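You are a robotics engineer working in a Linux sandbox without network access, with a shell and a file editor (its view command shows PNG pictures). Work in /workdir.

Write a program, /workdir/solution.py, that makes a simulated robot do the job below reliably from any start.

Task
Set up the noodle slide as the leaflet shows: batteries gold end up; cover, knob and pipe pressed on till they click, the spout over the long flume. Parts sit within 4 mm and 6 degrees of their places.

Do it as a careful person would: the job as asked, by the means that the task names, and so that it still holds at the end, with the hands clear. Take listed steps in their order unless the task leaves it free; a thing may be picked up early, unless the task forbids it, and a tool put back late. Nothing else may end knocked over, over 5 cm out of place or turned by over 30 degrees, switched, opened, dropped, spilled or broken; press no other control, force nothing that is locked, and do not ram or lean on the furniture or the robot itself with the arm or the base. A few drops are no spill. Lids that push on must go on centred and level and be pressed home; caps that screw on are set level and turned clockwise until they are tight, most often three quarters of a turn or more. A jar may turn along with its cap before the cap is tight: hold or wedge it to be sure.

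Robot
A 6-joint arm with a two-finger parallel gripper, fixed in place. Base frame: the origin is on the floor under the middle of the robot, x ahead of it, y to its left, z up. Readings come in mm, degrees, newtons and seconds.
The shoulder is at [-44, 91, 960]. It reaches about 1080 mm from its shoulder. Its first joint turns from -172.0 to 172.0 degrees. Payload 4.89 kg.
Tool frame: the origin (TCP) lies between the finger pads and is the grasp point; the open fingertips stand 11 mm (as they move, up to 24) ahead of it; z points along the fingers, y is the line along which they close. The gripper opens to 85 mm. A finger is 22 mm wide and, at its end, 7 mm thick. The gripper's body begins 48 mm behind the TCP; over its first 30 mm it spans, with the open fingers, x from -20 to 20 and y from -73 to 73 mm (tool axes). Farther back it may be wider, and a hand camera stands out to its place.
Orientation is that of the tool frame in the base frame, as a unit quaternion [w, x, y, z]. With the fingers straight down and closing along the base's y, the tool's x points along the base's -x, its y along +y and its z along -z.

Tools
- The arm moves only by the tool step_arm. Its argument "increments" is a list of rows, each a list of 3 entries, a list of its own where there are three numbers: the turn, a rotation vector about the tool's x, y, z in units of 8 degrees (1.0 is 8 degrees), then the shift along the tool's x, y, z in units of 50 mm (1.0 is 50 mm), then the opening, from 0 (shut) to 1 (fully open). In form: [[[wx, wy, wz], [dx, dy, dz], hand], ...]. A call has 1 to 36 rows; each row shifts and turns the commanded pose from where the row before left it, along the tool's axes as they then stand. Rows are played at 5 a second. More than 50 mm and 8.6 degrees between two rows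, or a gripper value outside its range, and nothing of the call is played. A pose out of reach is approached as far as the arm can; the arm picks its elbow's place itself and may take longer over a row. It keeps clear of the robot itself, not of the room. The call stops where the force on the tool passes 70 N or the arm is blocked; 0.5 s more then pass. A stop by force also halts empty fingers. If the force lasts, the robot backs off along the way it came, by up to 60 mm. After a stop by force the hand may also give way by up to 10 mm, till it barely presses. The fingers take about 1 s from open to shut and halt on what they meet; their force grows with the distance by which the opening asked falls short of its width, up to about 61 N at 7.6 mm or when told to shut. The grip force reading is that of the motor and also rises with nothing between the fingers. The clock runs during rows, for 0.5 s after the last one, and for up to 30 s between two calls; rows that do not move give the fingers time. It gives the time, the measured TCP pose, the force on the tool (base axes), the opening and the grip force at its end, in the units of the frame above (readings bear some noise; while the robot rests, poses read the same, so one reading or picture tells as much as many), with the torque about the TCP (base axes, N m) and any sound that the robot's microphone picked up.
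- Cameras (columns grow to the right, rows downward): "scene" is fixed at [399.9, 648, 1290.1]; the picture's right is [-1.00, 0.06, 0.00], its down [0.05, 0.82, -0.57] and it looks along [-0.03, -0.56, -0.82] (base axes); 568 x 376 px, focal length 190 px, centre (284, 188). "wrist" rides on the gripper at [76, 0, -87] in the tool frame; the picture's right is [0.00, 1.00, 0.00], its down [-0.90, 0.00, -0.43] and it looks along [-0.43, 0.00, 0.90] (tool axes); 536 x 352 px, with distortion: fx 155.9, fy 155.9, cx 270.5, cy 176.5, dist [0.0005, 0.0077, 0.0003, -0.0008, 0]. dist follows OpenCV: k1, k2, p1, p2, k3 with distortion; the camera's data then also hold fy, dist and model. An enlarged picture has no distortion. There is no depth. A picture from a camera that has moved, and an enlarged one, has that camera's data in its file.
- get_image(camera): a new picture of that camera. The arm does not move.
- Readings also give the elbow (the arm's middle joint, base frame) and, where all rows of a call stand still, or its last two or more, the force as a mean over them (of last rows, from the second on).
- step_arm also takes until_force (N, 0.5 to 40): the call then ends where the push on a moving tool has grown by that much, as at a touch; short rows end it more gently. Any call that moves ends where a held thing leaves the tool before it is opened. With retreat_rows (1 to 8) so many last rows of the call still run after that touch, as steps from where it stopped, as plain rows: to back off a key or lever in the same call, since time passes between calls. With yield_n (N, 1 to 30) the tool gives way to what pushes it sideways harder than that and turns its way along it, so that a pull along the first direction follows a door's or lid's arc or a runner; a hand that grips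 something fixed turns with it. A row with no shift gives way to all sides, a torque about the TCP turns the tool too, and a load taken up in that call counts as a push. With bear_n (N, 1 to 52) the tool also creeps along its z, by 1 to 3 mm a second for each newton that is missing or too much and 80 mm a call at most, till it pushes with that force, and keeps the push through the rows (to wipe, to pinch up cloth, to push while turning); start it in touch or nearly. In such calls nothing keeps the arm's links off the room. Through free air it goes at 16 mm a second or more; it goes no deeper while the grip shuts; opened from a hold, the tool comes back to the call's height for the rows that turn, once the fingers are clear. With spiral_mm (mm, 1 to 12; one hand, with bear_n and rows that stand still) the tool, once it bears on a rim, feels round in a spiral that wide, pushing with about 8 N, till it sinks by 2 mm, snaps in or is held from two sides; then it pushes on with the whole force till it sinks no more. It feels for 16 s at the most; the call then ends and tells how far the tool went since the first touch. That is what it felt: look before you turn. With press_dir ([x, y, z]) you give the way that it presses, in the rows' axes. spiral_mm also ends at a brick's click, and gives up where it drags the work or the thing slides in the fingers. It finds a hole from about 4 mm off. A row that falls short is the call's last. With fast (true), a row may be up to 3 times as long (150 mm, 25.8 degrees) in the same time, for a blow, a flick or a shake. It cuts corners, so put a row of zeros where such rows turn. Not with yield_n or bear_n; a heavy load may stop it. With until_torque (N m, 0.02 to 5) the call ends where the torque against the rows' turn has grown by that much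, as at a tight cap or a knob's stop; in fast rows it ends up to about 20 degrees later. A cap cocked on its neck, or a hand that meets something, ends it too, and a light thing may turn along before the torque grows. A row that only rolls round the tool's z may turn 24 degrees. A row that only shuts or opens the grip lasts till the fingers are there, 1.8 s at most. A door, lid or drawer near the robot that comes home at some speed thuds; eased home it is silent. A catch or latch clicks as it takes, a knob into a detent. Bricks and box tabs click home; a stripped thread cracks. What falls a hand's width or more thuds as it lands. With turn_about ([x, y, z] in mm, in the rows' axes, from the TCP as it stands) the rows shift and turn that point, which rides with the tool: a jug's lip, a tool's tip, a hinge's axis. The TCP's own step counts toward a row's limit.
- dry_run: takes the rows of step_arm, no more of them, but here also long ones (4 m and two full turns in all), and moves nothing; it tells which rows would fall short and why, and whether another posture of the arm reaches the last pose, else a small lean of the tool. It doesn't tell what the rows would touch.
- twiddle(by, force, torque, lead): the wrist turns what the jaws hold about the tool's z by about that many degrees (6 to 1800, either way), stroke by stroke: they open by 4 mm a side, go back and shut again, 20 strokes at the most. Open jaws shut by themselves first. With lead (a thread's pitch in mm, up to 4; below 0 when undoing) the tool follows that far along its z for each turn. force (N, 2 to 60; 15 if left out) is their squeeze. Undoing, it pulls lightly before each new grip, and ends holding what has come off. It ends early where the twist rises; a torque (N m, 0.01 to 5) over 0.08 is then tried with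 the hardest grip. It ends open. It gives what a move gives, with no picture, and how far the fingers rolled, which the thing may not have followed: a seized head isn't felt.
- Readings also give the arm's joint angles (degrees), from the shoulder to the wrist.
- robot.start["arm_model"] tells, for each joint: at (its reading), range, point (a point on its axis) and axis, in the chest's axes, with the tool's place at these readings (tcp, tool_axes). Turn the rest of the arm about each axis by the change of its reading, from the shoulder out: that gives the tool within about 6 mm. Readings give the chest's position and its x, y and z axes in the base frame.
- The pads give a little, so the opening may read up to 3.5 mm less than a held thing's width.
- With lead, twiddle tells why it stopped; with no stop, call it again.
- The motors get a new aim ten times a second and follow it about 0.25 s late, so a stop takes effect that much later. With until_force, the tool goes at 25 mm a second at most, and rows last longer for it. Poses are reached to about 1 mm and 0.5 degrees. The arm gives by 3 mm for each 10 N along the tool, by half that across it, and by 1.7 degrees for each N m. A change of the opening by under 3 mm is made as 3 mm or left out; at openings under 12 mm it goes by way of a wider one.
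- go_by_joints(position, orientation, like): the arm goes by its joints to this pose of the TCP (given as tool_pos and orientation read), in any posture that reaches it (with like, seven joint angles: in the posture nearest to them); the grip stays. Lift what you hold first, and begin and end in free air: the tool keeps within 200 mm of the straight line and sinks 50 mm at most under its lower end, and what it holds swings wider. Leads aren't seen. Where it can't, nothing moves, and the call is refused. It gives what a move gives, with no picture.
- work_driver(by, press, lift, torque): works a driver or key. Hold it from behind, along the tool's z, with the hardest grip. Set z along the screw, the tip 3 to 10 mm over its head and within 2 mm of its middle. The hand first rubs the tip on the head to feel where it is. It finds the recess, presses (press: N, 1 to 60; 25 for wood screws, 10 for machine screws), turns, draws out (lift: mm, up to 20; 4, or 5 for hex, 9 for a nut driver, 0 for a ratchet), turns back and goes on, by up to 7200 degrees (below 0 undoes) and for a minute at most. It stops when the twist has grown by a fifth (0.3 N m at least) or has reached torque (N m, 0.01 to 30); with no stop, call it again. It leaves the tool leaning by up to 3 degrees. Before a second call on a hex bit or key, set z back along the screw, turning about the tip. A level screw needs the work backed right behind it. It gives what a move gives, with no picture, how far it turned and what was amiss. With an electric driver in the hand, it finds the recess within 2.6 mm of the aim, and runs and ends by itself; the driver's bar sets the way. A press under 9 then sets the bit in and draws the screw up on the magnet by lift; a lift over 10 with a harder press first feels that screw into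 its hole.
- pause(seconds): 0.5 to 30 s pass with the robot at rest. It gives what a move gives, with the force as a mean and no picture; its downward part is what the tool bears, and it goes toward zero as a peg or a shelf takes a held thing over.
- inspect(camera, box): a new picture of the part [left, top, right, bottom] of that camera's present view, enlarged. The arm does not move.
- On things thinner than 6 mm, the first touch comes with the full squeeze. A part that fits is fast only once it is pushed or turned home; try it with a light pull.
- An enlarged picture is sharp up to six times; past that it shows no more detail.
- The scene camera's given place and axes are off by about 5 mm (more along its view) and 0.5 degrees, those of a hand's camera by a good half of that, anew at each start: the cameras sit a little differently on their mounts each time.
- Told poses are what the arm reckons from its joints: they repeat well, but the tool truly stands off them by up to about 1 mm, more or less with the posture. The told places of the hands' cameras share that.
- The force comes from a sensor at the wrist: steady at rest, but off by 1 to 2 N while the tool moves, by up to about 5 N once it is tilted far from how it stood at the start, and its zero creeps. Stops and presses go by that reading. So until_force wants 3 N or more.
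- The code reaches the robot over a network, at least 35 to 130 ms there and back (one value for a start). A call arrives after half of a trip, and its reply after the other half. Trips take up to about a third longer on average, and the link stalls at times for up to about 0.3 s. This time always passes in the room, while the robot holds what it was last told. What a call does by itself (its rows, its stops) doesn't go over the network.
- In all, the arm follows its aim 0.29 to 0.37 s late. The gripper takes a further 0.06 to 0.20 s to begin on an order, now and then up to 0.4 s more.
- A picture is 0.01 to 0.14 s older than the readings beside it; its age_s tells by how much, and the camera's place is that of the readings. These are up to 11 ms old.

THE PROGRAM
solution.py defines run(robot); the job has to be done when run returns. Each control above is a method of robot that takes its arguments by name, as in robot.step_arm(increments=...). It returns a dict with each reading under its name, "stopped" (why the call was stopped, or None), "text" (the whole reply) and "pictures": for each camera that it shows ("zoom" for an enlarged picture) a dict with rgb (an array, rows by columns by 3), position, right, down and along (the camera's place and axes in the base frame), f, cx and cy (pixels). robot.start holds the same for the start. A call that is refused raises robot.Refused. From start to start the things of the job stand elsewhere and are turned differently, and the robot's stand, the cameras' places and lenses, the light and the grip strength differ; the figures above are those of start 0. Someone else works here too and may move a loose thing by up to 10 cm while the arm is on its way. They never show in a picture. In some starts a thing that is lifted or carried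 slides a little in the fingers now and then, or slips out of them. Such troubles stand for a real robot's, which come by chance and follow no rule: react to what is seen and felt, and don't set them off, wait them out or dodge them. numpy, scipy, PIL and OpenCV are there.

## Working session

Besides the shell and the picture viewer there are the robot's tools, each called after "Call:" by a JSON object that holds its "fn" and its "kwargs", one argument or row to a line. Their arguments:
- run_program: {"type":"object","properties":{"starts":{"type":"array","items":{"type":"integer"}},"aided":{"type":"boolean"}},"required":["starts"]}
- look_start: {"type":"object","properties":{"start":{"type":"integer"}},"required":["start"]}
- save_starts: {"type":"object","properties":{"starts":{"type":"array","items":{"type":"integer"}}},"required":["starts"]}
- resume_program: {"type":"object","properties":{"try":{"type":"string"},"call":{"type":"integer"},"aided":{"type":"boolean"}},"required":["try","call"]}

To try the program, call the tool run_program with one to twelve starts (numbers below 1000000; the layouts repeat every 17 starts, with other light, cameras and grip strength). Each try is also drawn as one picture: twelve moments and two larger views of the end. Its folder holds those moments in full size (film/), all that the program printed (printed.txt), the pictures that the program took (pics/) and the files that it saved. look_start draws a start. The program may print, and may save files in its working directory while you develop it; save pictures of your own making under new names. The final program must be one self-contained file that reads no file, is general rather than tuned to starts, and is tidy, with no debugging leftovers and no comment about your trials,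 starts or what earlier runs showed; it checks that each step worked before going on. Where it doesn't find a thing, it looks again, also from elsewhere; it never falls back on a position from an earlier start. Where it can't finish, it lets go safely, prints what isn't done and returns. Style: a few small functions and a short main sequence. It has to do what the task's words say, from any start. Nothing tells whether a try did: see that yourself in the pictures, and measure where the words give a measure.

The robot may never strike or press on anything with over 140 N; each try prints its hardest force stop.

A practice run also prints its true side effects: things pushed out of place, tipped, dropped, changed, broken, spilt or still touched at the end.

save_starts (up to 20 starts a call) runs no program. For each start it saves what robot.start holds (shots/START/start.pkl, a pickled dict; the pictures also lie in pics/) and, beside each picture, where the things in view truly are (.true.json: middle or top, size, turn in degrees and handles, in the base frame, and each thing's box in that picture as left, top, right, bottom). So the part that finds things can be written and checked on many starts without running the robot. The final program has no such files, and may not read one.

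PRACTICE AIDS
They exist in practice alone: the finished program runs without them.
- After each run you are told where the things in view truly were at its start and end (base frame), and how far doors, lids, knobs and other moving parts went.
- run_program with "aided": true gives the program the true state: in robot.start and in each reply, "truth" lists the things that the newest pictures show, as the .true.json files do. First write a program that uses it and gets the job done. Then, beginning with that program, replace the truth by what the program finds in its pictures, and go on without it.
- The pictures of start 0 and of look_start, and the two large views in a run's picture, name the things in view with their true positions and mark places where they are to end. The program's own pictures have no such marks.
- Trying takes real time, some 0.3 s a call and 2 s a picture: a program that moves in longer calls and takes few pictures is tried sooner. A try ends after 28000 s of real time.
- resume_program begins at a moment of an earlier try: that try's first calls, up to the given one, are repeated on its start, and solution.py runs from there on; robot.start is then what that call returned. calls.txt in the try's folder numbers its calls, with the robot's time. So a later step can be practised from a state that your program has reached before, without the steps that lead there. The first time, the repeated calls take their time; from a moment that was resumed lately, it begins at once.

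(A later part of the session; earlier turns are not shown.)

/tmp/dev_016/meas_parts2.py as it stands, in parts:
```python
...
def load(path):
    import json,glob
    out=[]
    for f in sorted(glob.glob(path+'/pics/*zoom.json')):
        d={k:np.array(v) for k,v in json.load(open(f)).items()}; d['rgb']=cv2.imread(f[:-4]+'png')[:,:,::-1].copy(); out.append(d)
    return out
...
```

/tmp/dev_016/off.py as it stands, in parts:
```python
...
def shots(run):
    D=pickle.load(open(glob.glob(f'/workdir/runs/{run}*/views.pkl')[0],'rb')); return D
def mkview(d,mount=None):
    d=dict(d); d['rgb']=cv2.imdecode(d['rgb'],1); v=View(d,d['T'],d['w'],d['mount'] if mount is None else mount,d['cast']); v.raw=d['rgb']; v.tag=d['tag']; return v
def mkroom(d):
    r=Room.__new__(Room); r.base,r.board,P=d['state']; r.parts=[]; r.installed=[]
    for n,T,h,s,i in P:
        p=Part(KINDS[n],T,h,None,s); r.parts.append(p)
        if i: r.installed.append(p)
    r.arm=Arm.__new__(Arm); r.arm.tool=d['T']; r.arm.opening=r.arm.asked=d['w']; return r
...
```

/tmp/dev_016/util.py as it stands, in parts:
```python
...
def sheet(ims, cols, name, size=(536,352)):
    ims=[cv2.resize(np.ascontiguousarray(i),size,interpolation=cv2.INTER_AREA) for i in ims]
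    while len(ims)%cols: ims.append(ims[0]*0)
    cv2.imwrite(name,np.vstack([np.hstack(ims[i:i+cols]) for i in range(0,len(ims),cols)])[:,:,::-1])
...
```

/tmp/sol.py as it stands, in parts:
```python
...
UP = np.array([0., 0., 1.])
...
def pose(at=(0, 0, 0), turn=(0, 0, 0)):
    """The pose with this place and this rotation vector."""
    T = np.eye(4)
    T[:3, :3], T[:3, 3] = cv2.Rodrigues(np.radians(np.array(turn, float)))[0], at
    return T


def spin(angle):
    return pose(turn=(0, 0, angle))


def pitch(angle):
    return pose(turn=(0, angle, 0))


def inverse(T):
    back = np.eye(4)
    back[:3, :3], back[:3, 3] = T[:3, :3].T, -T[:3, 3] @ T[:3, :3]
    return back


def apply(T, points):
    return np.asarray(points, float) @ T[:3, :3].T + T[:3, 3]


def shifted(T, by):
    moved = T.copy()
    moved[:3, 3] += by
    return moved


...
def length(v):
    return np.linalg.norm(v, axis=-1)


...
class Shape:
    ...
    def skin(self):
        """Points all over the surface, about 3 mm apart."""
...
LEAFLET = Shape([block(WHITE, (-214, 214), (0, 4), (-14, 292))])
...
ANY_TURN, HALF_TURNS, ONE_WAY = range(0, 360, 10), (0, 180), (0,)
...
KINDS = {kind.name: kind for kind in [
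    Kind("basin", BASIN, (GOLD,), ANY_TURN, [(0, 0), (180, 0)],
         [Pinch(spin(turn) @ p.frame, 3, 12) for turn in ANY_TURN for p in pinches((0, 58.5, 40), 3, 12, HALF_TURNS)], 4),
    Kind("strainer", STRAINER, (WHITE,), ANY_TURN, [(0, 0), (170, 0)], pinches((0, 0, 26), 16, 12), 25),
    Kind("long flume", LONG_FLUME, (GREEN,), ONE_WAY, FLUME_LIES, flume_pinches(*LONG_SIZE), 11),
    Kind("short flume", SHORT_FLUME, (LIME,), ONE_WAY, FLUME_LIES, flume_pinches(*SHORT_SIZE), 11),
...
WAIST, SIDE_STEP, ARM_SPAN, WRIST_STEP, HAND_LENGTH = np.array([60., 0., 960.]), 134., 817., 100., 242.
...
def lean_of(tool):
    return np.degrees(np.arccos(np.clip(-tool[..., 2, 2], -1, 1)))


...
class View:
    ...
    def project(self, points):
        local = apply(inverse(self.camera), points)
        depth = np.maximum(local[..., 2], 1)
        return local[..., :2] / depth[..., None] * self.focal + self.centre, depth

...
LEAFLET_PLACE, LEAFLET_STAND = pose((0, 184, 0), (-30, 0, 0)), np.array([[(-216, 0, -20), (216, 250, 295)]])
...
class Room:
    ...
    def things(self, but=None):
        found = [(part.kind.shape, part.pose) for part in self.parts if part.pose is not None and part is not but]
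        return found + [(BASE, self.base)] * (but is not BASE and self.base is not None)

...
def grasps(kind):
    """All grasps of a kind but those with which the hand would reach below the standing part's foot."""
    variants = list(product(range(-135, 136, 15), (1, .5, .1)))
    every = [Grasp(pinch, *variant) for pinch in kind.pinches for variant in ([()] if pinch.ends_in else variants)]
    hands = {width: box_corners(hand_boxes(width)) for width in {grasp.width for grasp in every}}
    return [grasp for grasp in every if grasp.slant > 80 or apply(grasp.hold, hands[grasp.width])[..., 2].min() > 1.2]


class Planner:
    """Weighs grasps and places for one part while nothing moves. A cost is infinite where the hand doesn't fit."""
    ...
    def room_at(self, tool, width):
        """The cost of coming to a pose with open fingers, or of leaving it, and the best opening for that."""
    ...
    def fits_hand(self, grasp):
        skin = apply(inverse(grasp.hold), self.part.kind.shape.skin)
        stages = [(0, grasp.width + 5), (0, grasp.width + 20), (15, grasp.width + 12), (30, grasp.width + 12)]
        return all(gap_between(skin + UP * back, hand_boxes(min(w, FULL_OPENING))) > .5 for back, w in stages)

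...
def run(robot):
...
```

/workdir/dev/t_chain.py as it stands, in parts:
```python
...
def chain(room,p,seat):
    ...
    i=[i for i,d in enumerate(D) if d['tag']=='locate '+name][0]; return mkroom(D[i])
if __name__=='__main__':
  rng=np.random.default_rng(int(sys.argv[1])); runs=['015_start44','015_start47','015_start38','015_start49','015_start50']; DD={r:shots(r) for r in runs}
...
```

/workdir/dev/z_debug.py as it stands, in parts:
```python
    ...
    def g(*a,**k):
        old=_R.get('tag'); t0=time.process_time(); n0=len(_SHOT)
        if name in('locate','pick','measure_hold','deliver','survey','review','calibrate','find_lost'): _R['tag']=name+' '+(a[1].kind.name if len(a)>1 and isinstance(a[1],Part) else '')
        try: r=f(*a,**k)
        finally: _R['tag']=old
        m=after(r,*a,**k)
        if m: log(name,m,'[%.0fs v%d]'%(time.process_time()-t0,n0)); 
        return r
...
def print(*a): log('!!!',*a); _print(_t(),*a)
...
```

View /workdir/v.png

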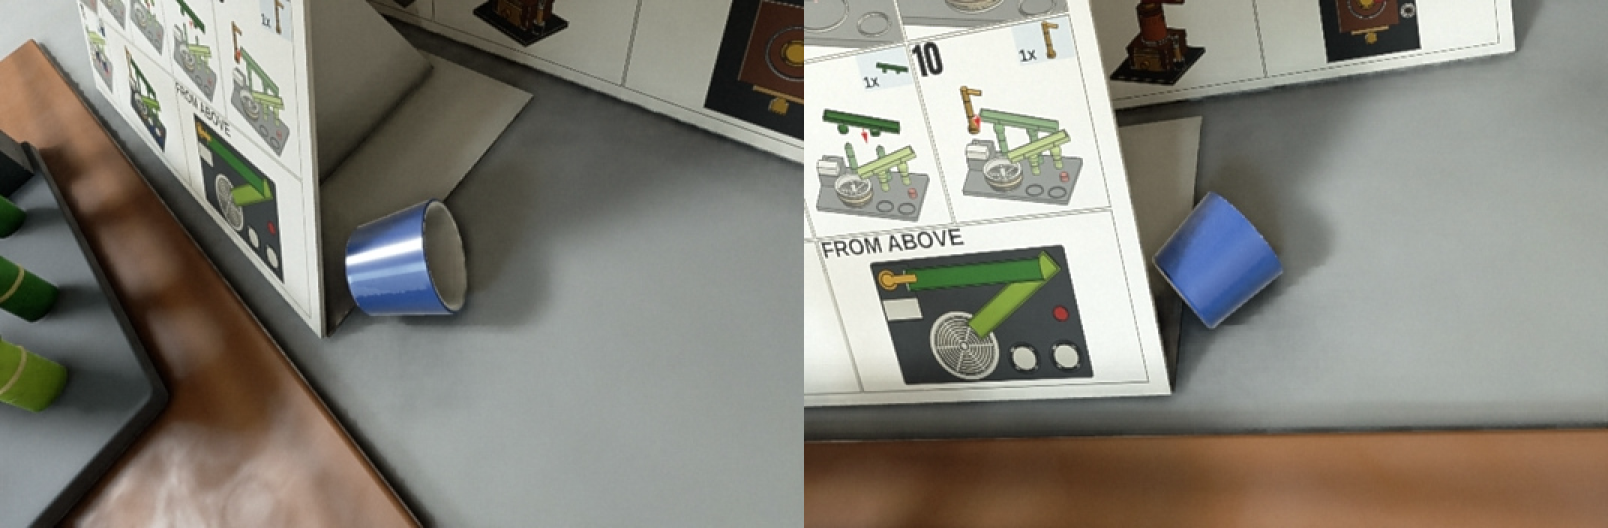

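```bash
cd /workdir/dev && export OMP_NUM_THREADS=1 && cat p4_vision.py p5_search.py
```

```text
# ---------------------------------------------------------------- pictures

def ramp(x, zero, one):
    return np.clip((x - zero) / (one - zero), 0, 1)


def colour_chances(rgb, cast):
    """For each pixel, how well it suits each colour, from 0 to 1. Glare may hide gold or lime."""
    clipped = ramp(rgb.max(2), 235, 255)
    hue, sat, value = cv2.split(cv2.cvtColor(rgb / 255 / cast ** (1 - clipped[..., None]), cv2.COLOR_RGB2HSV))

    def hued(low, high, soft, pale):
        off = abs(wrapped(hue - (low + high) / 2)) - (high - low) / 2
        return ramp(off, soft, 0) * ramp(sat, pale, pale + .12) * ramp(value, .03, .08)

    plain, glare = ramp(sat, .32, .2), ramp(value, .76, .88) * ramp(sat, .3, .2) * .5
    gold = hued(43 - 7 * ramp(sat, .3, .5), 56 + 5 * clipped, 5, .1)
    lime = hued(63 - 4 * clipped, 82, 6, .12)
    white, blue = plain * ramp(value, .2, .55), hued(215, 260, 20, .14)
    return np.stack([plain, white, hued(-10, 9, 4, .28), np.maximum(gold, glare), np.maximum(lime, glare * .6),
                     hued(90, 130, 10, .15), blue, np.maximum(blue, white), hued(14, 30, 6, .1)])


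def colour_cast(rgb):
    """The tint of the picture's grey and white things."""
    pixels = rgb.reshape(-1, 3).astype(np.float32)
    top = pixels.max(1)
    plain = pixels[(pixels.min(1) > .75 * top) & (top > 80) & (top < 245)]
    return np.median(plain / plain.mean(1, keepdims=True), 0) if len(plain) > 1000 else np.ones(3, np.float32)


class View:
    """An enlarged picture of the hand's camera, with the hand as it stood."""

    def __init__(self, picture, tool, opening, mount, cast):
        self.rgb = cv2.GaussianBlur(picture["rgb"].astype(np.float32), (0, 0), .7)
        self.colours = colour_chances(self.rgb, cast)
        self.focal, self.centre = picture["f"], np.array([picture["cx"], picture["cy"]]) - .5
        self.size = np.array(self.rgb.shape[1::-1])
        axes = np.array([picture["right"], picture["down"], picture["along"]]).T
        self.told = pose(picture["position"], Rotation.from_matrix(axes).as_rotvec(degrees=True))
        self.camera = self.told @ mount
        self.tool = tool
        fingers = Shape([block(GREY, *box.T) for box in finger_boxes(opening)])
        self.fingers = apply(tool, fingers.corners)[fingers.faces]
        self.free = np.ones(self.rgb.shape[:2], np.float32)
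        for box in box_corners(finger_boxes(opening)):
            cv2.fillConvexPoly(self.free, cv2.convexHull(self.project(apply(tool, box))[0].astype(np.int32)), 0)

    def project(self, points):
        local = apply(inverse(self.camera), points)
        depth = np.maximum(local[..., 2], 1)
        return local[..., :2] / depth[..., None] * self.focal + self.centre, depth

    def shows(self, pixels, margin=0):
        return ((pixels >= margin) & (pixels <= self.size - 1 - margin)).all(-1)

    def scale(self, point):
        """Pixels to a mm at this point."""
        return self.focal / self.project(point)[1]

    def on_plane(self, image, corner, counts, grain):
        """An image of this view as it falls on a plane; rows run along the corner's x and columns along its y."""
        lens = np.array([[self.focal, 0, self.centre[0]], [0, self.focal, self.centre[1]], [0, 0, 1]])
        warp = lens @ (inverse(self.camera) @ corner)[:3, [1, 0, 3]] * (grain, grain, 1)
        return cv2.warpPerspective(image, warp, (counts[1], counts[0]), flags=cv2.INTER_LINEAR | cv2.WARP_INVERSE_MAP)


def sample(image, pixels):
    """The image's values at these pixels; 0 outside it."""
    flat = np.asarray(pixels, np.float32).reshape(-1, 2)
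    grid = np.pad(flat, ((0, -len(flat) % 256 or 256), (0, 0))).reshape(-1, 256, 2)
    values = cv2.remap(image, grid, None, cv2.INTER_LINEAR).reshape(-1, *image.shape[2:])
    return values[:len(flat)].reshape(*pixels.shape[:-1], *image.shape[2:])


# ---------------------------------------------------------------- fitting a model to the edges in pictures

def cross2(a, b):
    return a[..., 0] * b[..., 1] - a[..., 1] * b[..., 0]


def hidden(view, points, triangles):
    """Which of the points lie behind one of the triangles."""
    if not len(points):
        return np.zeros(0, bool)
    pixels, depth = view.project(points)
    corners, away = view.project(triangles)
    area = cross2(corners[:, 1] - corners[:, 0], corners[:, 2] - corners[:, 0])
    near = (area < -.05) & (away.min(1) > 5) & (away.min(1) < depth.max())
    near &= (corners.max(1) > pixels.min(0)).all(1) & (corners.min(1) < pixels.max(0)).all(1)
    a, b = corners[near][:, [1, 2, 0]], corners[near][:, [2, 0, 1]]
    lines = np.stack([a[..., 1] - b[..., 1], b[..., 0] - a[..., 0], cross2(a, b)]) / area[near, None]
    spots = np.c_[pixels, np.ones(len(pixels))].astype(np.float32)
    share = [spots @ lines[..., k].astype(np.float32) for k in range(3)]
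    nearness = spots @ (lines / away[near]).sum(2).astype(np.float32)
    covered = np.minimum(np.minimum(share[0], share[1]), share[2]) >= 0
    return (covered & (nearness > 1 / np.maximum(depth[:, None] - .8, .1))).any(1)


@dataclass
class Outline:
    """Points on the lines that a model shows in a view."""
    points: np.ndarray
    normals: np.ndarray
    colours: np.ndarray
    is_border: np.ndarray
    spacing: float


def outline(shape, T, view, screens, count=220):
    """The model's visible lines, with the points in the model's frame. Screens are triangles that may hide it."""
    corners = apply(T, shape.corners)
    pixels = view.project(corners)[0]
    faces = pixels[shape.faces]
    facing = cross2(faces[:, 1] - faces[:, 0], faces[:, 2] - faces[:, 0]) < 0
    ends, sides, crease = shape.edges
    border = (facing[sides[:, 0]] != facing[sides[:, 1]]) | (sides[:, 0] == sides[:, 1]) & facing[sides[:, 0]]
    drawn = np.flatnonzero(border | crease & facing[sides].any(1))
    inside = np.clip(pixels, 0, view.size)
    spans = length(inside[ends[drawn, 1]] - inside[ends[drawn, 0]])
    spans = np.where(spans > 0, length(pixels[ends[drawn, 1]] - pixels[ends[drawn, 0]]), 0).clip(1e-6, 1500)
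    spacing = max(3, spans.sum() / count)
    marks = np.arange(1, spans.sum(), spacing)
    which = np.searchsorted(np.cumsum(spans), marks)
    share, edge = ((np.cumsum(spans)[which] - marks) / spans[which])[:, None], drawn[which]
    points = shape.corners[ends[edge, 0]] * share + shape.corners[ends[edge, 1]] * (1 - share)
    seen = view.shows(view.project(apply(T, points))[0], 4)
    seen[seen] = ~hidden(view, apply(T, points[seen]), np.r_[corners[shape.faces], view.fingers, screens])
    points, edge = points[seen], edge[seen]
    along = pixels[ends[edge, 1]] - pixels[ends[edge, 0]]
    face = np.where(facing[sides[edge, 0]], sides[edge, 0], sides[edge, 1])
    normals = along[:, ::-1] * (1, -1) / length(along)[:, None]
    normals *= np.where(((pixels[ends[edge, 0]] - faces[face].mean(1)) * normals).sum(1) < 0, -1, 1)[:, None]
    return Outline(points, normals, shape.face_colours[face], border[edge], spacing)


def nearest_edges(view, lines, pixels, reach):
    """For each outline point: how far along its normal the picture has a fitting edge, and how sure that is."""
    steps = np.arange(-int(reach) - 3, int(reach) + 3.1, .5)
    probes = pixels[:, None] + steps[:, None] * lines.normals[:, None]
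    aside = (lines.normals[:, ::-1] * (1.5, -1.5))[:, None]
    profile = sum(sample(view.rgb, probes + k * aside) for k in (-1, 0, 1)) / 3
    slope = length(profile[:, 2:] - profile[:, :-2]) / (profile.max((1, 2))[:, None] + 60) * 230
    own = np.zeros(probes.shape[:2])
    for colour in np.unique(lines.colours):
        own[lines.colours == colour] = sample(view.colours[colour], probes[lines.colours == colour])
    before, peak, after = slope[:, 2:-4], slope[:, 3:-3], slope[:, 4:-2]
    within, beyond = own[:, :-8], own[:, 8:]
    suits = (.1 + .9 * within) * np.where(lines.is_border[:, None], 1 - .6 * beyond, .6)
    sure = ramp(peak, 1.5, 8) * (peak >= before) * (peak >= after) * view.shows(probes[:, 4:-4], 2)
    best = np.argmax(sure * suits * peak ** .25 * np.exp(-(steps[4:-4] / reach) ** 2), 1)
    row = np.arange(len(pixels))
    a, b, c = before[row, best], peak[row, best], after[row, best]
    offset = steps[4:-4][best] + np.clip((a - c) / np.minimum(a - 2 * b + c, -1e-6), -1, 1) / 4
    return offset, sure[row, best] * (.2 + .8 * ramp(within[row, best], 0, .65))


def edge_terms(shape, T, view, lines, reach):
    """The gaps between outline and edges in mm, their weights, and how they change with the model's pose and the
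    camera's. The model turns about its middle."""
    points = apply(T, lines.points)
    pixels, depth = view.project(points)
    scale = view.focal / depth
    offset, weight = nearest_edges(view, lines, pixels, max(2, reach * scale.mean()))
    across = np.c_[lines.normals, -((pixels - view.centre) * lines.normals).sum(1) / view.focal]
    pull = across @ view.camera[:3, :3].T
    by_model = np.c_[pull, np.radians(np.cross(points - apply(T, shape.middle), pull))]
    by_camera = -np.c_[across, np.radians(np.cross(apply(inverse(view.camera), points), across))]
    return offset / scale, weight, np.c_[by_model, by_camera], 1 / scale


NO_SCREENS = np.zeros((0, 3, 3))
FREE, LEVEL, STANDING = (20, 20, 20, 20, 20, 20), (30, 30, 30, .01, .01, 20), (20, 20, .01, .01, .01, 20)


def fit(shape, T, views, screens, reach=6, slack=FREE, axes=np.eye(3), calibrate=False):
    """Moves the model onto the edges in the views. Slack tells how far it's expected to shift along the axes and
    to turn about them. With calibrate, the camera's place on the hand is adjusted as well."""
    start = T
    spread = np.r_[slack, np.array([8, 8, 8, 1, 1, 1]) * (1 if calibrate else 1e-6)]
    frames = block_diag(axes, axes, np.eye(6))
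    stiffness = frames @ np.diag(spread ** -2) @ frames.T
    for turn, span in enumerate(np.geomspace(reach, .8, 4 + int(reach / 1.5))):
        if turn % 2 == 0:
            outlines = [(view, outline(shape, T, view, screens)) for view in views]
        terms = [edge_terms(shape, T, view, lines, span) for view, lines in outlines if len(lines.points)]
        if not terms:
            break
        gap, weight, change, grain = (np.concatenate(column) for column in zip(*terms))
        gone = np.r_[apply(T, shape.middle) - apply(start, shape.middle), turn_of(T @ inverse(start)), np.zeros(6)]
        step = np.zeros(12)
        for _ in range(5):
            trust = weight / (1 + ((gap - change @ step) / (.25 * span + .3 * grain)) ** 2) / (.6 + 2 * grain) ** 2
            step = np.linalg.solve(change.T @ (change * trust[:, None]) + stiffness,
                                   change.T @ (trust * gap) - stiffness @ gone)
        T = shifted(turned(T, step[3:6], apply(T, shape.middle)), step[:3])
        for view in views if calibrate else ():
            view.camera = view.camera @ pose(step[6:9], step[9:])
    return T


@dataclass
class Match:
    """How well a model suits the views at a pose: the length of its visible lines and the share of them that lies on
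    edges, its visible area and the share of that which has the right colour."""
    pose: np.ndarray
    lines: float
    on_edges: float
    area: float
    in_colour: float

    @property
    def worth(self):
        return self.lines * (self.on_edges - .4) + self.area * (self.in_colour - .6) / 8

    @property
    def share(self):
        return self.on_edges * ramp(self.in_colour, .2, .62)


def colour_terms(shape, T, view, screens):
    """The model's visible area, and how much of that has the right colour."""
    middles, areas, colours = shape.patches
    points = apply(T, middles)
    toward = view.camera[:3, 3] - points
    seen = (areas @ T[:3, :3].T * toward).sum(1) / length(toward)
    pixels = view.project(points)[0]
    shown = (seen > 0) & view.shows(pixels)
    shown[shown] = ~hidden(view, points[shown], np.r_[apply(T, shape.corners)[shape.faces], view.fingers, screens])
    column, row = pixels[shown].round().astype(int).T
    return seen[shown].sum(), seen[shown] @ view.colours[colours[shown], row, column]


def match(shape, T, views, screens):
    sums = np.full(4, 1e-6)
    for view in views:
        lines = outline(shape, T, view, screens)
        if len(lines.points):
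            gap, weight, _, grain = edge_terms(shape, T, view, lines, 1)
            spans = lines.spacing * grain * np.where(lines.is_border, 1, .35)
            found = spans @ (weight * ramp(abs(gap), .5 + 1.6 * grain, .3 + .7 * grain))
            sums += spans.sum(), found, *colour_terms(shape, T, view, screens)
    count = max(len(views), 1)
    return Match(T, sums[0] / count, sums[1] / (sums[0] + 1), sums[2] / count, sums[3] / (sums[2] + 1))


def fitted(shape, T, views, screens, *options):
    return match(shape, fit(shape, T, views, screens, *options), views, screens)


# ---------------------------------------------------------------- searching

GRAIN = 5.


def match_flat(views, image_of, around, reach, pattern, half, yaws, grain):
    """Where a pattern, given as a function of x and y, suits the level plane through a point: for each yaw the best
    score and pose, best first."""
    corner, counts = pose(around - (reach + half, reach + half, 0)), [int(2 * (reach + half) / grain)] * 2
    seen = sum(view.on_plane(np.dstack([image_of(view) * view.free, view.free]), corner, counts, grain) for view in views)
    image = seen[..., 0] / (seen[..., 1] + .01)
    steps = np.arange(-half, half + .1, grain)
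    patch = np.stack(np.meshgrid(steps, steps, [0.], indexing="ij"), -1)[:, :, 0]
    found = []
    for yaw in yaws:
        template = pattern(*apply(spin(-yaw), patch)[..., :2].transpose(2, 0, 1)).astype(np.float32)
        scores = cv2.matchTemplate(image, template / template.clip(0).sum(), cv2.TM_CCORR)
        at = np.array(np.unravel_index(scores.argmax(), scores.shape)) * grain - reach
        found.append((scores.max(), pose(around + (*at, 0)) @ spin(yaw)))
    return sorted(found, key=lambda entry: -entry[0])


def ring_pattern(x, y):
    rings = [(BASIN_RING, 49), (CUP_RINGS[0], 26), (CUP_RINGS[1], 26)]
    off = np.min([abs(np.hypot(x - cx, y - cy) - radius) for (cx, cy), radius in rings], 0)
    return np.exp(-(off / 4) ** 2) - np.exp(-(off / 12) ** 2) / 3


def board_pattern(x, y):
    outside = np.maximum(abs(x) - 440, abs(y) - 165)
    return -np.sign(outside) * (abs(outside) < 25)


def search_base(views, around, reach):
    """Poses at which the base's three white rings suit the views, best first."""
    found = [entry for rise in (0, -20, 20)
             for entry in match_flat(views, lambda view: view.rgb.min(2) / 255, around + UP * (20 + rise), reach,
                                     ring_pattern, 200, range(0, 360, 3), 2.5)[:3]]
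    return [shifted(T, (0, 0, -19.6)) for _, T in sorted(found, key=lambda entry: -entry[0])]


def search_board(views, base):
    """The pose of the board under the base, with its y pointing away from the robot."""
    _, T = match_flat(views, lambda view: view.colours[WOOD], base[:3, 3], 300, board_pattern, 500,
                      range(-130, -50, 2), 5)[0]
    return T


@cache
def attitudes(kind):
    """For each way in which a part may lie: the turn, points of each of its colours and points beside it, all
    taken from its middle, and the height of that middle over what it rests on."""
    skins = [Shape([p for p in kind.shape.pieces if p.colour == colour]).skin for colour in kind.colours]
    middle, some = kind.shape.skin.mean(0), np.random.default_rng(0).permutation
    found = []
    for tilt, roll in kind.lies:
        lie = pitch(tilt) @ spin(roll)
        skin = apply(lie, kind.shape.skin - middle)
        footprint = np.ones((80, 80), bool)
        footprint[tuple(np.round(skin[:, :2] / 4 + 40).astype(int).T)] = False
        away = ndimage.distance_transform_edt(footprint) * 4
        beside = (np.argwhere((away > 6) & (away < 12)) - 40) * 4
        beside = beside[np.argsort(heading(beside.T))[np.arange(42) * len(beside) // 42]]
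        beside = np.c_[beside, np.full(42, np.quantile(skin[:, 2], .7))]
        own = [apply(lie, some(points)[:60 // len(skins)] - middle) for points in skins]
        turns = 1 if kind.spins == ANY_TURN and tilt % 180 == 0 else int(np.clip(kind.shape.radius / 2.5, 18, 45))
        for yaw in np.arange(turns) * 360 / turns:
            found.append((spin(yaw) @ lie @ pose(-middle), [apply(spin(yaw), points) for points in own],
                          apply(spin(yaw), beside), -np.quantile(skin[:, 2], .15), tilt > 0))
    return found


def colour_shares(views, colours, corner, counts, known):
    """For each colour and each cell of a grid: the share of the views that show this colour there. What the known
    triangles cover isn't counted."""
    total = np.zeros((*counts, len(colours) + 1), np.float32)
    for view in views:
        free = np.ones_like(view.free)
        for triangle in view.project(known)[0].round().astype(np.int32):
            cv2.fillConvexPoly(free, triangle, 0)
        free = cv2.erode(free, np.ones((5, 5))) * view.free
        brightness = view.rgb.min(2) / 255 if colours == (WHITE,) else 1
        image = np.dstack([*(view.colours[list(colours)] * brightness * free), free])
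        for layer in range(counts[2]):
            total[:, :, layer] += view.on_plane(image, corner @ pose(UP * layer * GRAIN), counts, GRAIN)
    return np.moveaxis(total[..., :-1] / np.maximum(total[..., -1:] + .3, 2), -1, 0)


def guesses(kind, views, corner, size, known, count=8):
    """Poses in a box on the table at which a part's colours stand out, on the whole or against every side."""
    pad = int(kind.shape.radius / GRAIN) + 8
    shares = colour_shares(views, kind.colours, corner, (np.array(size) / GRAIN).astype(int), known)
    shares = np.pad(shares, [(0, 0), (pad, pad), (pad, pad), (pad, pad)])
    either = shares.sum(0)
    strides = np.array([either.shape[1] * either.shape[2], either.shape[2], 1])
    nearby = ndimage.uniform_filter(either, 3)
    cells = np.random.default_rng(0).permutation(np.argwhere(nearby > .45 * nearby.max()))
    heights, found = (cells[:, 2] - pad) * GRAIN, ([], [])

    def at(grid, anchors, points):
        return grid.ravel()[(anchors @ strides)[:, None] + np.round(points / GRAIN).astype(int) @ strides]

    for turn, own, beside, height, is_tipped in attitudes(kind):
        anchors = cells[(heights > height - 3) & (heights < height + 60)][:6000]
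        inside = sum(at(grid, anchors, points).mean(1) for grid, points in zip(shares, own)) / len(own)
        inside -= .02 * is_tipped + .004 * np.maximum((anchors[:, 2] - pad) * GRAIN - height - 28, 0)
        sides = at(either, anchors, beside).reshape(-1, 6, 7).mean(2)
        for score, entries in zip((inside - sides.mean(1), inside - sides.max(1)), found):
            entries += [(score[best], corner @ shifted(turn, (anchors[best] - pad) * GRAIN))
                        for best in np.argsort(-score)[:30]]
    return [T for entries in found if entries for T in distinct(kind.shape, entries, count)]


def distinct(shape, entries, count):
    """Of the (score, pose) entries, the best poses that differ clearly from each other."""
    scores, poses = map(np.array, zip(*entries))
    marks = poses[:, :3] @ np.c_[shape.skin[::len(shape.skin) // 8], np.ones(len(shape.skin))[::len(shape.skin) // 8]].T
    left, chosen = scores > scores.max() - .4, []
    while left.any() and len(chosen) < count:
        best = np.flatnonzero(left)[scores[left].argmax()]
        chosen.append(poses[best])
        left &= np.linalg.norm(marks - marks[best], axis=1).mean(1) > 10 + .15 * shape.radius
    return chosen


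def look_alikes(kind, T):
    """Other poses at which a part shows much the same outline."""
    shape, middle = kind.shape, apply(T, kind.shape.middle)
    if kind.spins == ANY_TURN:
        lies = [spin(heading(T[:3, 2]) + turn) @ pitch(90) for turn in range(0, 360, 30)] + [np.eye(4), DOWN]
        return [pose(middle) @ lie @ pose(-shape.middle) for lie in lies]
    axis, core = T[:3, np.ptp(shape.corners, axis=0).argmax()], apply(T, shape.pieces[0].corners.mean(0))
    ends_swapped = [turned(T, UP * 180, middle), T @ TROUGH @ spin(180) @ inverse(TROUGH), T @ spin(180)]
    return [*(turned(T, axis * angle, core) for angle in range(30, 360, 30)), *ends_swapped,
            shifted(T, axis * 4.5), shifted(T, axis * -4.5)]


def best_views(views, point, count=4):
    """The views that show a point largest."""
    showing = [view for view in views if sample(view.free, view.project(point)[0][None])[0] > .5]
    return sorted(showing, key=lambda view: -view.scale(point))[:count]
```

```bash
cd /workdir/dev && export OMP_NUM_THREADS=1 && cat > a_tmp.py <<'E'
from off import *
D=shots('018_start82')
idx=[i for i in range(175,len(D)) if i%3==0][:4]
r=mkroom(D[182])
def back(v,px,z=730.):
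    u=v.size-1-np.array(px)/1.5
    best=None
    from scipy.optimize import least_squares
    f=lambda xy: v.project(np.r_[xy,z])[0]-u
    s=least_squares(f,[800,0]).x
    return apply(inverse(r.board),np.r_[s,z]).round(1)
v=mkview(D[idx[0]])
for n,p in dict(corner=(327,337),footfar=(533,95),strutfoot=(432,68),strutnear=(322,180),second=(700,110)).items(): print(n,back(v,p))
v=mkview(D[idx[1]])
for n,p in dict(corner=(1170-804,394),footfar=(1201-804,117),second=(1514-804,50)).items(): print(n,back(v,p))
E
python3 a_tmp.py
```

```text
corner [207.4 184.8 -13.5]
footfar [207.9 377.2 -13.5]
strutfoot [122.7 366.5 -13.5]
strutnear [120.5 250.3 -13.5]
second [299.9 408.5 -13.5]
corner [206.9 185.  -13.5]
footfar [208.9 377.4 -13.5]
second [432.  400.7 -13.5]
```

```bash
cd /workdir/dev && nproc && export OMP_NUM_THREADS=1 && cat > t_rolled.py <<'E'
# parts dropped on the way to their seat that then roll till they meet something
from t_chain import *
from multiprocessing import Pool
RUNS=['018_start62','018_start63','018_start64','018_start66','018_start67','018_start73','018_start76','018_start82','018_start137']
def states(run):
    D=shots(run); out={}
    for d in D:
        if d['tag'] and d['tag'].startswith('pick '):
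            d=dict(d); d['rgb']=None; out.setdefault(d['tag'][5:],[]).append(d)
    return out
import os
if not os.path.exists('/tmp/states.pkl'): pickle.dump({r:states(r) for r in RUNS},open('/tmp/states.pkl','wb'))
ST=pickle.load(open('/tmp/states.pkl','rb'))
def case(name,seed):
    rng=np.random.default_rng(seed); run=RUNS[rng.integers(len(RUNS))]; ds=ST[run][name]; d=ds[rng.integers(len(ds))]; room=mkroom(d)
    p=min([q for q in room.parts if q.kind.name==name and q not in room.installed],key=lambda q:length(q.middle-d['T'][:3,3]))
    seat=p.seat; a,b=p.middle,(room.base@seat)[:3,3]
    tree=KDTree(np.vstack([apply(A,s.skin) for s,A in room.things(p)]+[apply(room.board@LEAFLET_PLACE,LEAFLET.skin)]))
    def rest(T):
        m=apply(T,p.kind.shape.middle); x,y,_=apply(inverse(room.base),m); u,v,_=apply(inverse(room.board),m)
        z=room.board[2,3]+16*(abs(x)<170 and abs(y)<110)-12*(abs(u)>440 or abs(v)>165)
        return shifted(T,UP*(z-apply(T,p.kind.shape.corners)[:,2].min()))
    def free(T):
        pts=apply(T,p.kind.shape.skin); b=apply(inverse(room.board),pts)
        if ((abs(b[:,0])<440)&(abs(b[:,1])<165)&(b[:,2]<-1)).any() or b[:,1].min()<-205: return False
        return tree.query(pts+UP*3,distance_upper_bound=3)[0].min()>1.6
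    lies=[l for l in p.kind.lies if l[0]!=20]
    for _ in range(3000):
        lie=lies[rng.integers(len(lies))]
        if lie[0]==0 and rng.random()<.7 or lie[0]>100 and rng.random()<.85: continue
        tilt=83.3 if name=='cup' and lie[0]==90 else lie[0]
        at=a+rng.uniform(0,1)*(b-a)+rng.normal(0,25,3)
        T=rest(pose(at)@spin(rng.uniform(0,360))@pitch(tilt)@spin(lie[1])@pose(-p.kind.shape.middle))
        if free(T): break
    if lie[0]==90 and p.kind.spins==ANY_TURN:
        dirn=np.cross(T[:3,2],UP)*rng.choice([-1,1])
        for _ in range(int(rng.exponential(90)/2)):
            N=rest(shifted(T,dirn*2))
            if N[2,3]>T[2,3]+1: break
            if N[2,3]<T[2,3]-1:
                N=rest(shifted(T,dirn*30))
            if not free(N): break
            T=N
    p.pose=T; return room,p,seat,run,lie
def one(job):
    name,seed=job; room,p,seat,run,lie=case(name,seed); t=time.process_time(); m=p.middle
    try: r=' '.join(chain(room,p,seat))
    except Trouble as e: r='FAIL '+str(e)
    return name,seed,run[9:],lie,apply(inverse(room.base),m).round().tolist(),'r%.0f'%length((m-WAIST)[:2]),r,round(time.process_time()-t)
if __name__=='__main__':
    n=int(sys.argv[1]); names=[a.replace('_',' ') for a in sys.argv[2:]] or list(KINDS)
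    with Pool(os.cpu_count()) as pool:
        for name in names:
            R=pool.map(one,[(name,s) for s in range(n)],1); bad=[r for r in R if 'SEAT' not in r[6]]
            print('==',name,'bad %d/%d'%(len(bad),n),'picks %.2f'%np.mean([r[6].count('>') for r in R if r not in bad]),'cpu %.1f max %d'%(np.mean([r[7] for r in R]),max(r[7] for r in R)),flush=True)
            for r in bad[:8]: print('  ',*r[1:],flush=True)
E
timeout 560 python3 t_rolled.py 40 battery cup knob cover short_pillar tall_pillar
```

```text
2
== battery bad 5/40 picks 1.74 cpu 4.5 max 40
   17 76 (90, 0) [-129.0, 75.0, 29.0] r738 FAIL no room to grip the battery 4
   18 137 (90, 0) [236.0, -157.0, 13.0] r423 FAIL no room to grip the battery 4
   29 137 (180, 0) [-198.0, 39.0, 24.0] r791 FAIL no room to grip the battery 4
   30 62 (90, 0) [-192.0, -109.0, 13.0] r573 FAIL no room to grip the battery 5
   34 62 (180, 0) [-54.0, -38.0, 40.0] r551 FAIL no room to grip the battery 40
== cup bad 0/40 picks 1.70 cpu 2.3 max 10
== knob bad 4/40 picks 2.03 cpu 6.5 max 28
   5 76 (90, 0) [291.0, -66.0, 13.0] r462 FAIL no room to grip the knob 6
   8 76 (90, 0) [320.0, -107.0, 13.0] r421 FAIL no room to grip the knob 8
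   15 137 (90, 0) [300.0, -77.0, 13.0] r498 FAIL no room to grip the knob 4
   20 137 (90, 0) [299.0, -78.0, 13.0] r497 FAIL no room to grip the knob 5
== cover bad 9/40 picks 2.19 cpu 3.8 max 25
   5 76 (90, 90) [-125.0, -37.0, 34.0] r647 FAIL no room to grip the cover 1
   9 66 (90, 0) [-139.0, -35.0, 49.0] r569 FAIL no room to grip the cover 13
   12 73 (90, 90) [-35.0, -53.0, 34.0] r594 FAIL no room to grip the cover 5
   23 62 (90, 90) [78.0, -1.0, 34.0] r538 FAIL no room to grip the cover 12
   24 66 (90, 0) [-45.0, -46.0, 49.0] r516 FAIL no room to grip the cover 14
   27 62 (90, 90) [188.0, -109.0, 18.0] r415 FAIL no room to grip the cover 6
   30 62 (90, 0) [-46.0, -45.0, 49.0] r540 FAIL no room to grip the cover 25
   34 62 (90, 0) [197.0, -130.0, 33.0] r394 FAIL no room to grip the cover 7
== short pillar bad 11/40 picks 1.34 cpu 3.9 max 53
   1 67 (90, 0) [25.0, 37.0, 28.0] r650 FAIL no room to grip the short pillar 4
   6 67 (90, 0) [-18.0, 28.0, 28.0] r658 FAIL no room to grip the short pillar 5
   8 76 (90, 0) [68.0, 9.0, 28.0] r584 FAIL no room to grip the short pillar 3
   15 137 (90, 0) [-155.0, -19.0, 28.0] r719 FAIL no room to grip the short pillar 6
   22 76 (90, 0) [-18.0, -133.0, 12.0] r505 FAIL no room to grip the short pillar 3
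   26 82 (90, 0) [-87.0, -130.0, 12.0] r488 FAIL no room to grip the short pillar 3
   29 137 (90, 0) [-140.0, -132.0, 12.0] r625 FAIL no room to grip the short pillar 4
   30 62 (0, 0) [-126.0, -11.0, 46.0] r610 FAIL no room to grip the short pillar 15
```

```bash
cd /workdir/dev && export OMP_NUM_THREADS=1 && cat > a_tmp.py <<'E'
from t_rolled import *
import matplotlib; matplotlib.use('Agg'); import matplotlib.pyplot as plt
cases=[('battery',18),('battery',29),('battery',30),('knob',5),('knob',8),('knob',15),('short pillar',1),('short pillar',6),('short pillar',8),('short pillar',15),('short pillar',22),('short pillar',29)]
fig,ax=plt.subplots(3,4,figsize=(16,12))
for a,(name,seed) in zip(ax.ravel(),cases):
    room,p,seat,run,lie=case(name,seed); P=Planner(room,p); m=p.middle
    ok=[g for g in grasps(p.kind) if lean_of(p.pose@g.hold)<58 and P.room_at(p.pose@g.hold,g.width)[0]<np.inf and P.fits_hand(g)]
    pts=np.vstack([apply(T,s.skin) for s,T in room.things(p)]); pts=pts[np.argsort(pts[:,2])]; pts=pts[length((pts-m)[:,:2])<160]
    a.scatter(pts[:,0],pts[:,1],c=pts[:,2]-743,s=6,vmin=0,vmax=100); q=apply(p.pose,p.kind.shape.skin); a.scatter(q[:,0],q[:,1],c='r',s=4)
    a.set_xlim(m[0]-100,m[0]+100); a.set_ylim(m[1]-100,m[1]+100); a.set_title(f'{name} {seed} ok={len(ok)} {sorted({g.slant for g in ok})}')
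plt.tight_layout(); plt.savefig('/workdir/v.png',dpi=70)
E
python3 a_tmp.py
```

```text
Traceback (most recent call last):
  File "/workdir/dev/a_tmp.py", line 2, in <module>
    import matplotlib; matplotlib.use('Agg'); import matplotlib.pyplot as plt
    ^^^^^^^^^^^^^^^^^
ModuleNotFoundError: No module named 'matplotlib'
```

View /workdir/v.png

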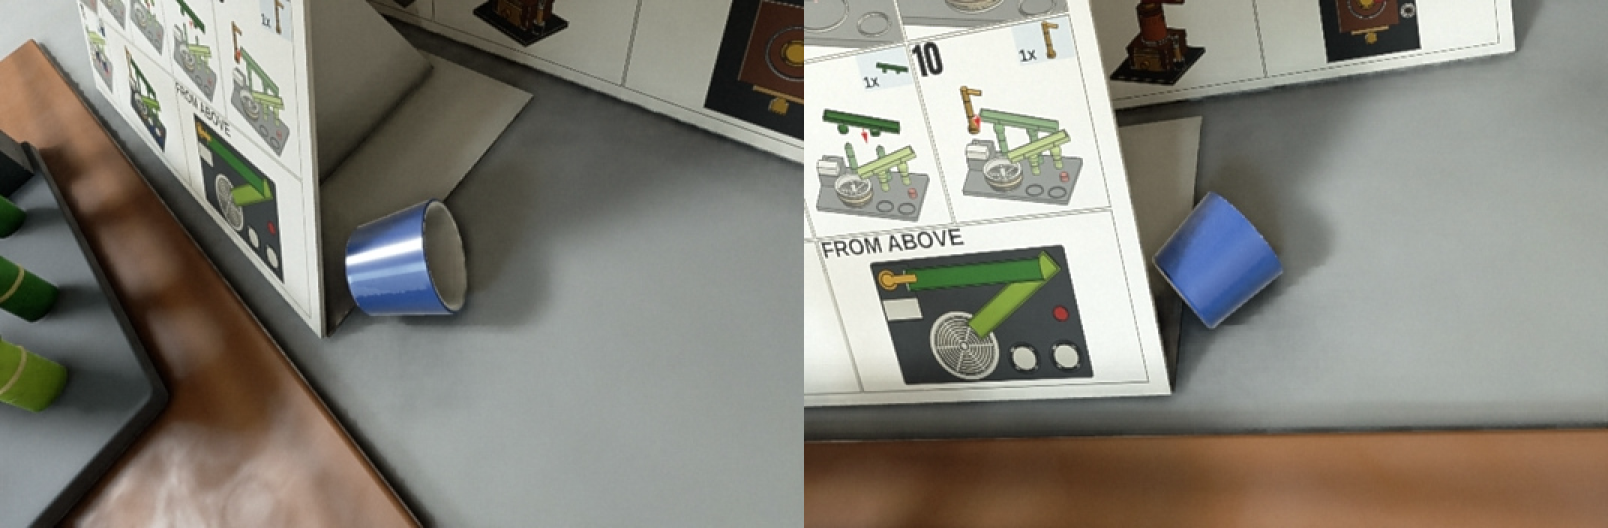

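```bash
cd /workdir/dev && export OMP_NUM_THREADS=1 && cat > plan_pic.py <<'E'
from t_rolled import *
def plan_pic(room,p,label,extra=()):
    m=p.middle; im=np.full((300,300,3),255,np.uint8)
    pts=np.vstack([apply(T,s.skin) for s,T in room.things(p)]); pts=pts[np.argsort(pts[:,2])]; pts=pts[length((pts-m)[:,:2])<160]
    px=lambda q:(int(150-(q[1]-m[1])*1.5),int(150-(q[0]-m[0])*1.5))
    for q in pts:
        c=cv2.applyColorMap(np.uint8([[np.clip((q[2]-735)*2.2,0,255)]]),cv2.COLORMAP_VIRIDIS)[0,0][::-1].tolist(); cv2.circle(im,px(q),3,c,-1)
    for q in apply(p.pose,p.kind.shape.skin): cv2.circle(im,px(q),1,(255,0,0),-1)
    for T in extra:
        for q in apply(T,p.kind.shape.skin[::3]): cv2.circle(im,px(q),1,(255,0,255),-1)
    cv2.putText(im,label,(3,14),0,.45,(0,0,0),1); return im
if __name__=='__main__':
    cases=[('battery',18),('battery',29),('battery',30),('knob',5),('knob',8),('knob',15),('short pillar',1),('short pillar',6),('short pillar',8),('short pillar',15),('short pillar',22),('short pillar',29)]
    ims=[]
    for name,seed in cases:
        room,p,seat,run,lie=case(name,seed); P=Planner(room,p)
        ok=[g for g in grasps(p.kind) if lean_of(p.pose@g.hold)<58 and P.room_at(p.pose@g.hold,g.width)[0]<np.inf and P.fits_hand(g)]
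        ims.append(plan_pic(room,p,f'{name} {seed} ok={len(ok)} {sorted({g.slant for g in ok})}'))
    sheet(ims,4,'/workdir/v.png',(300,300))
E
python3 plan_pic.py
```

```text
(no output)
```

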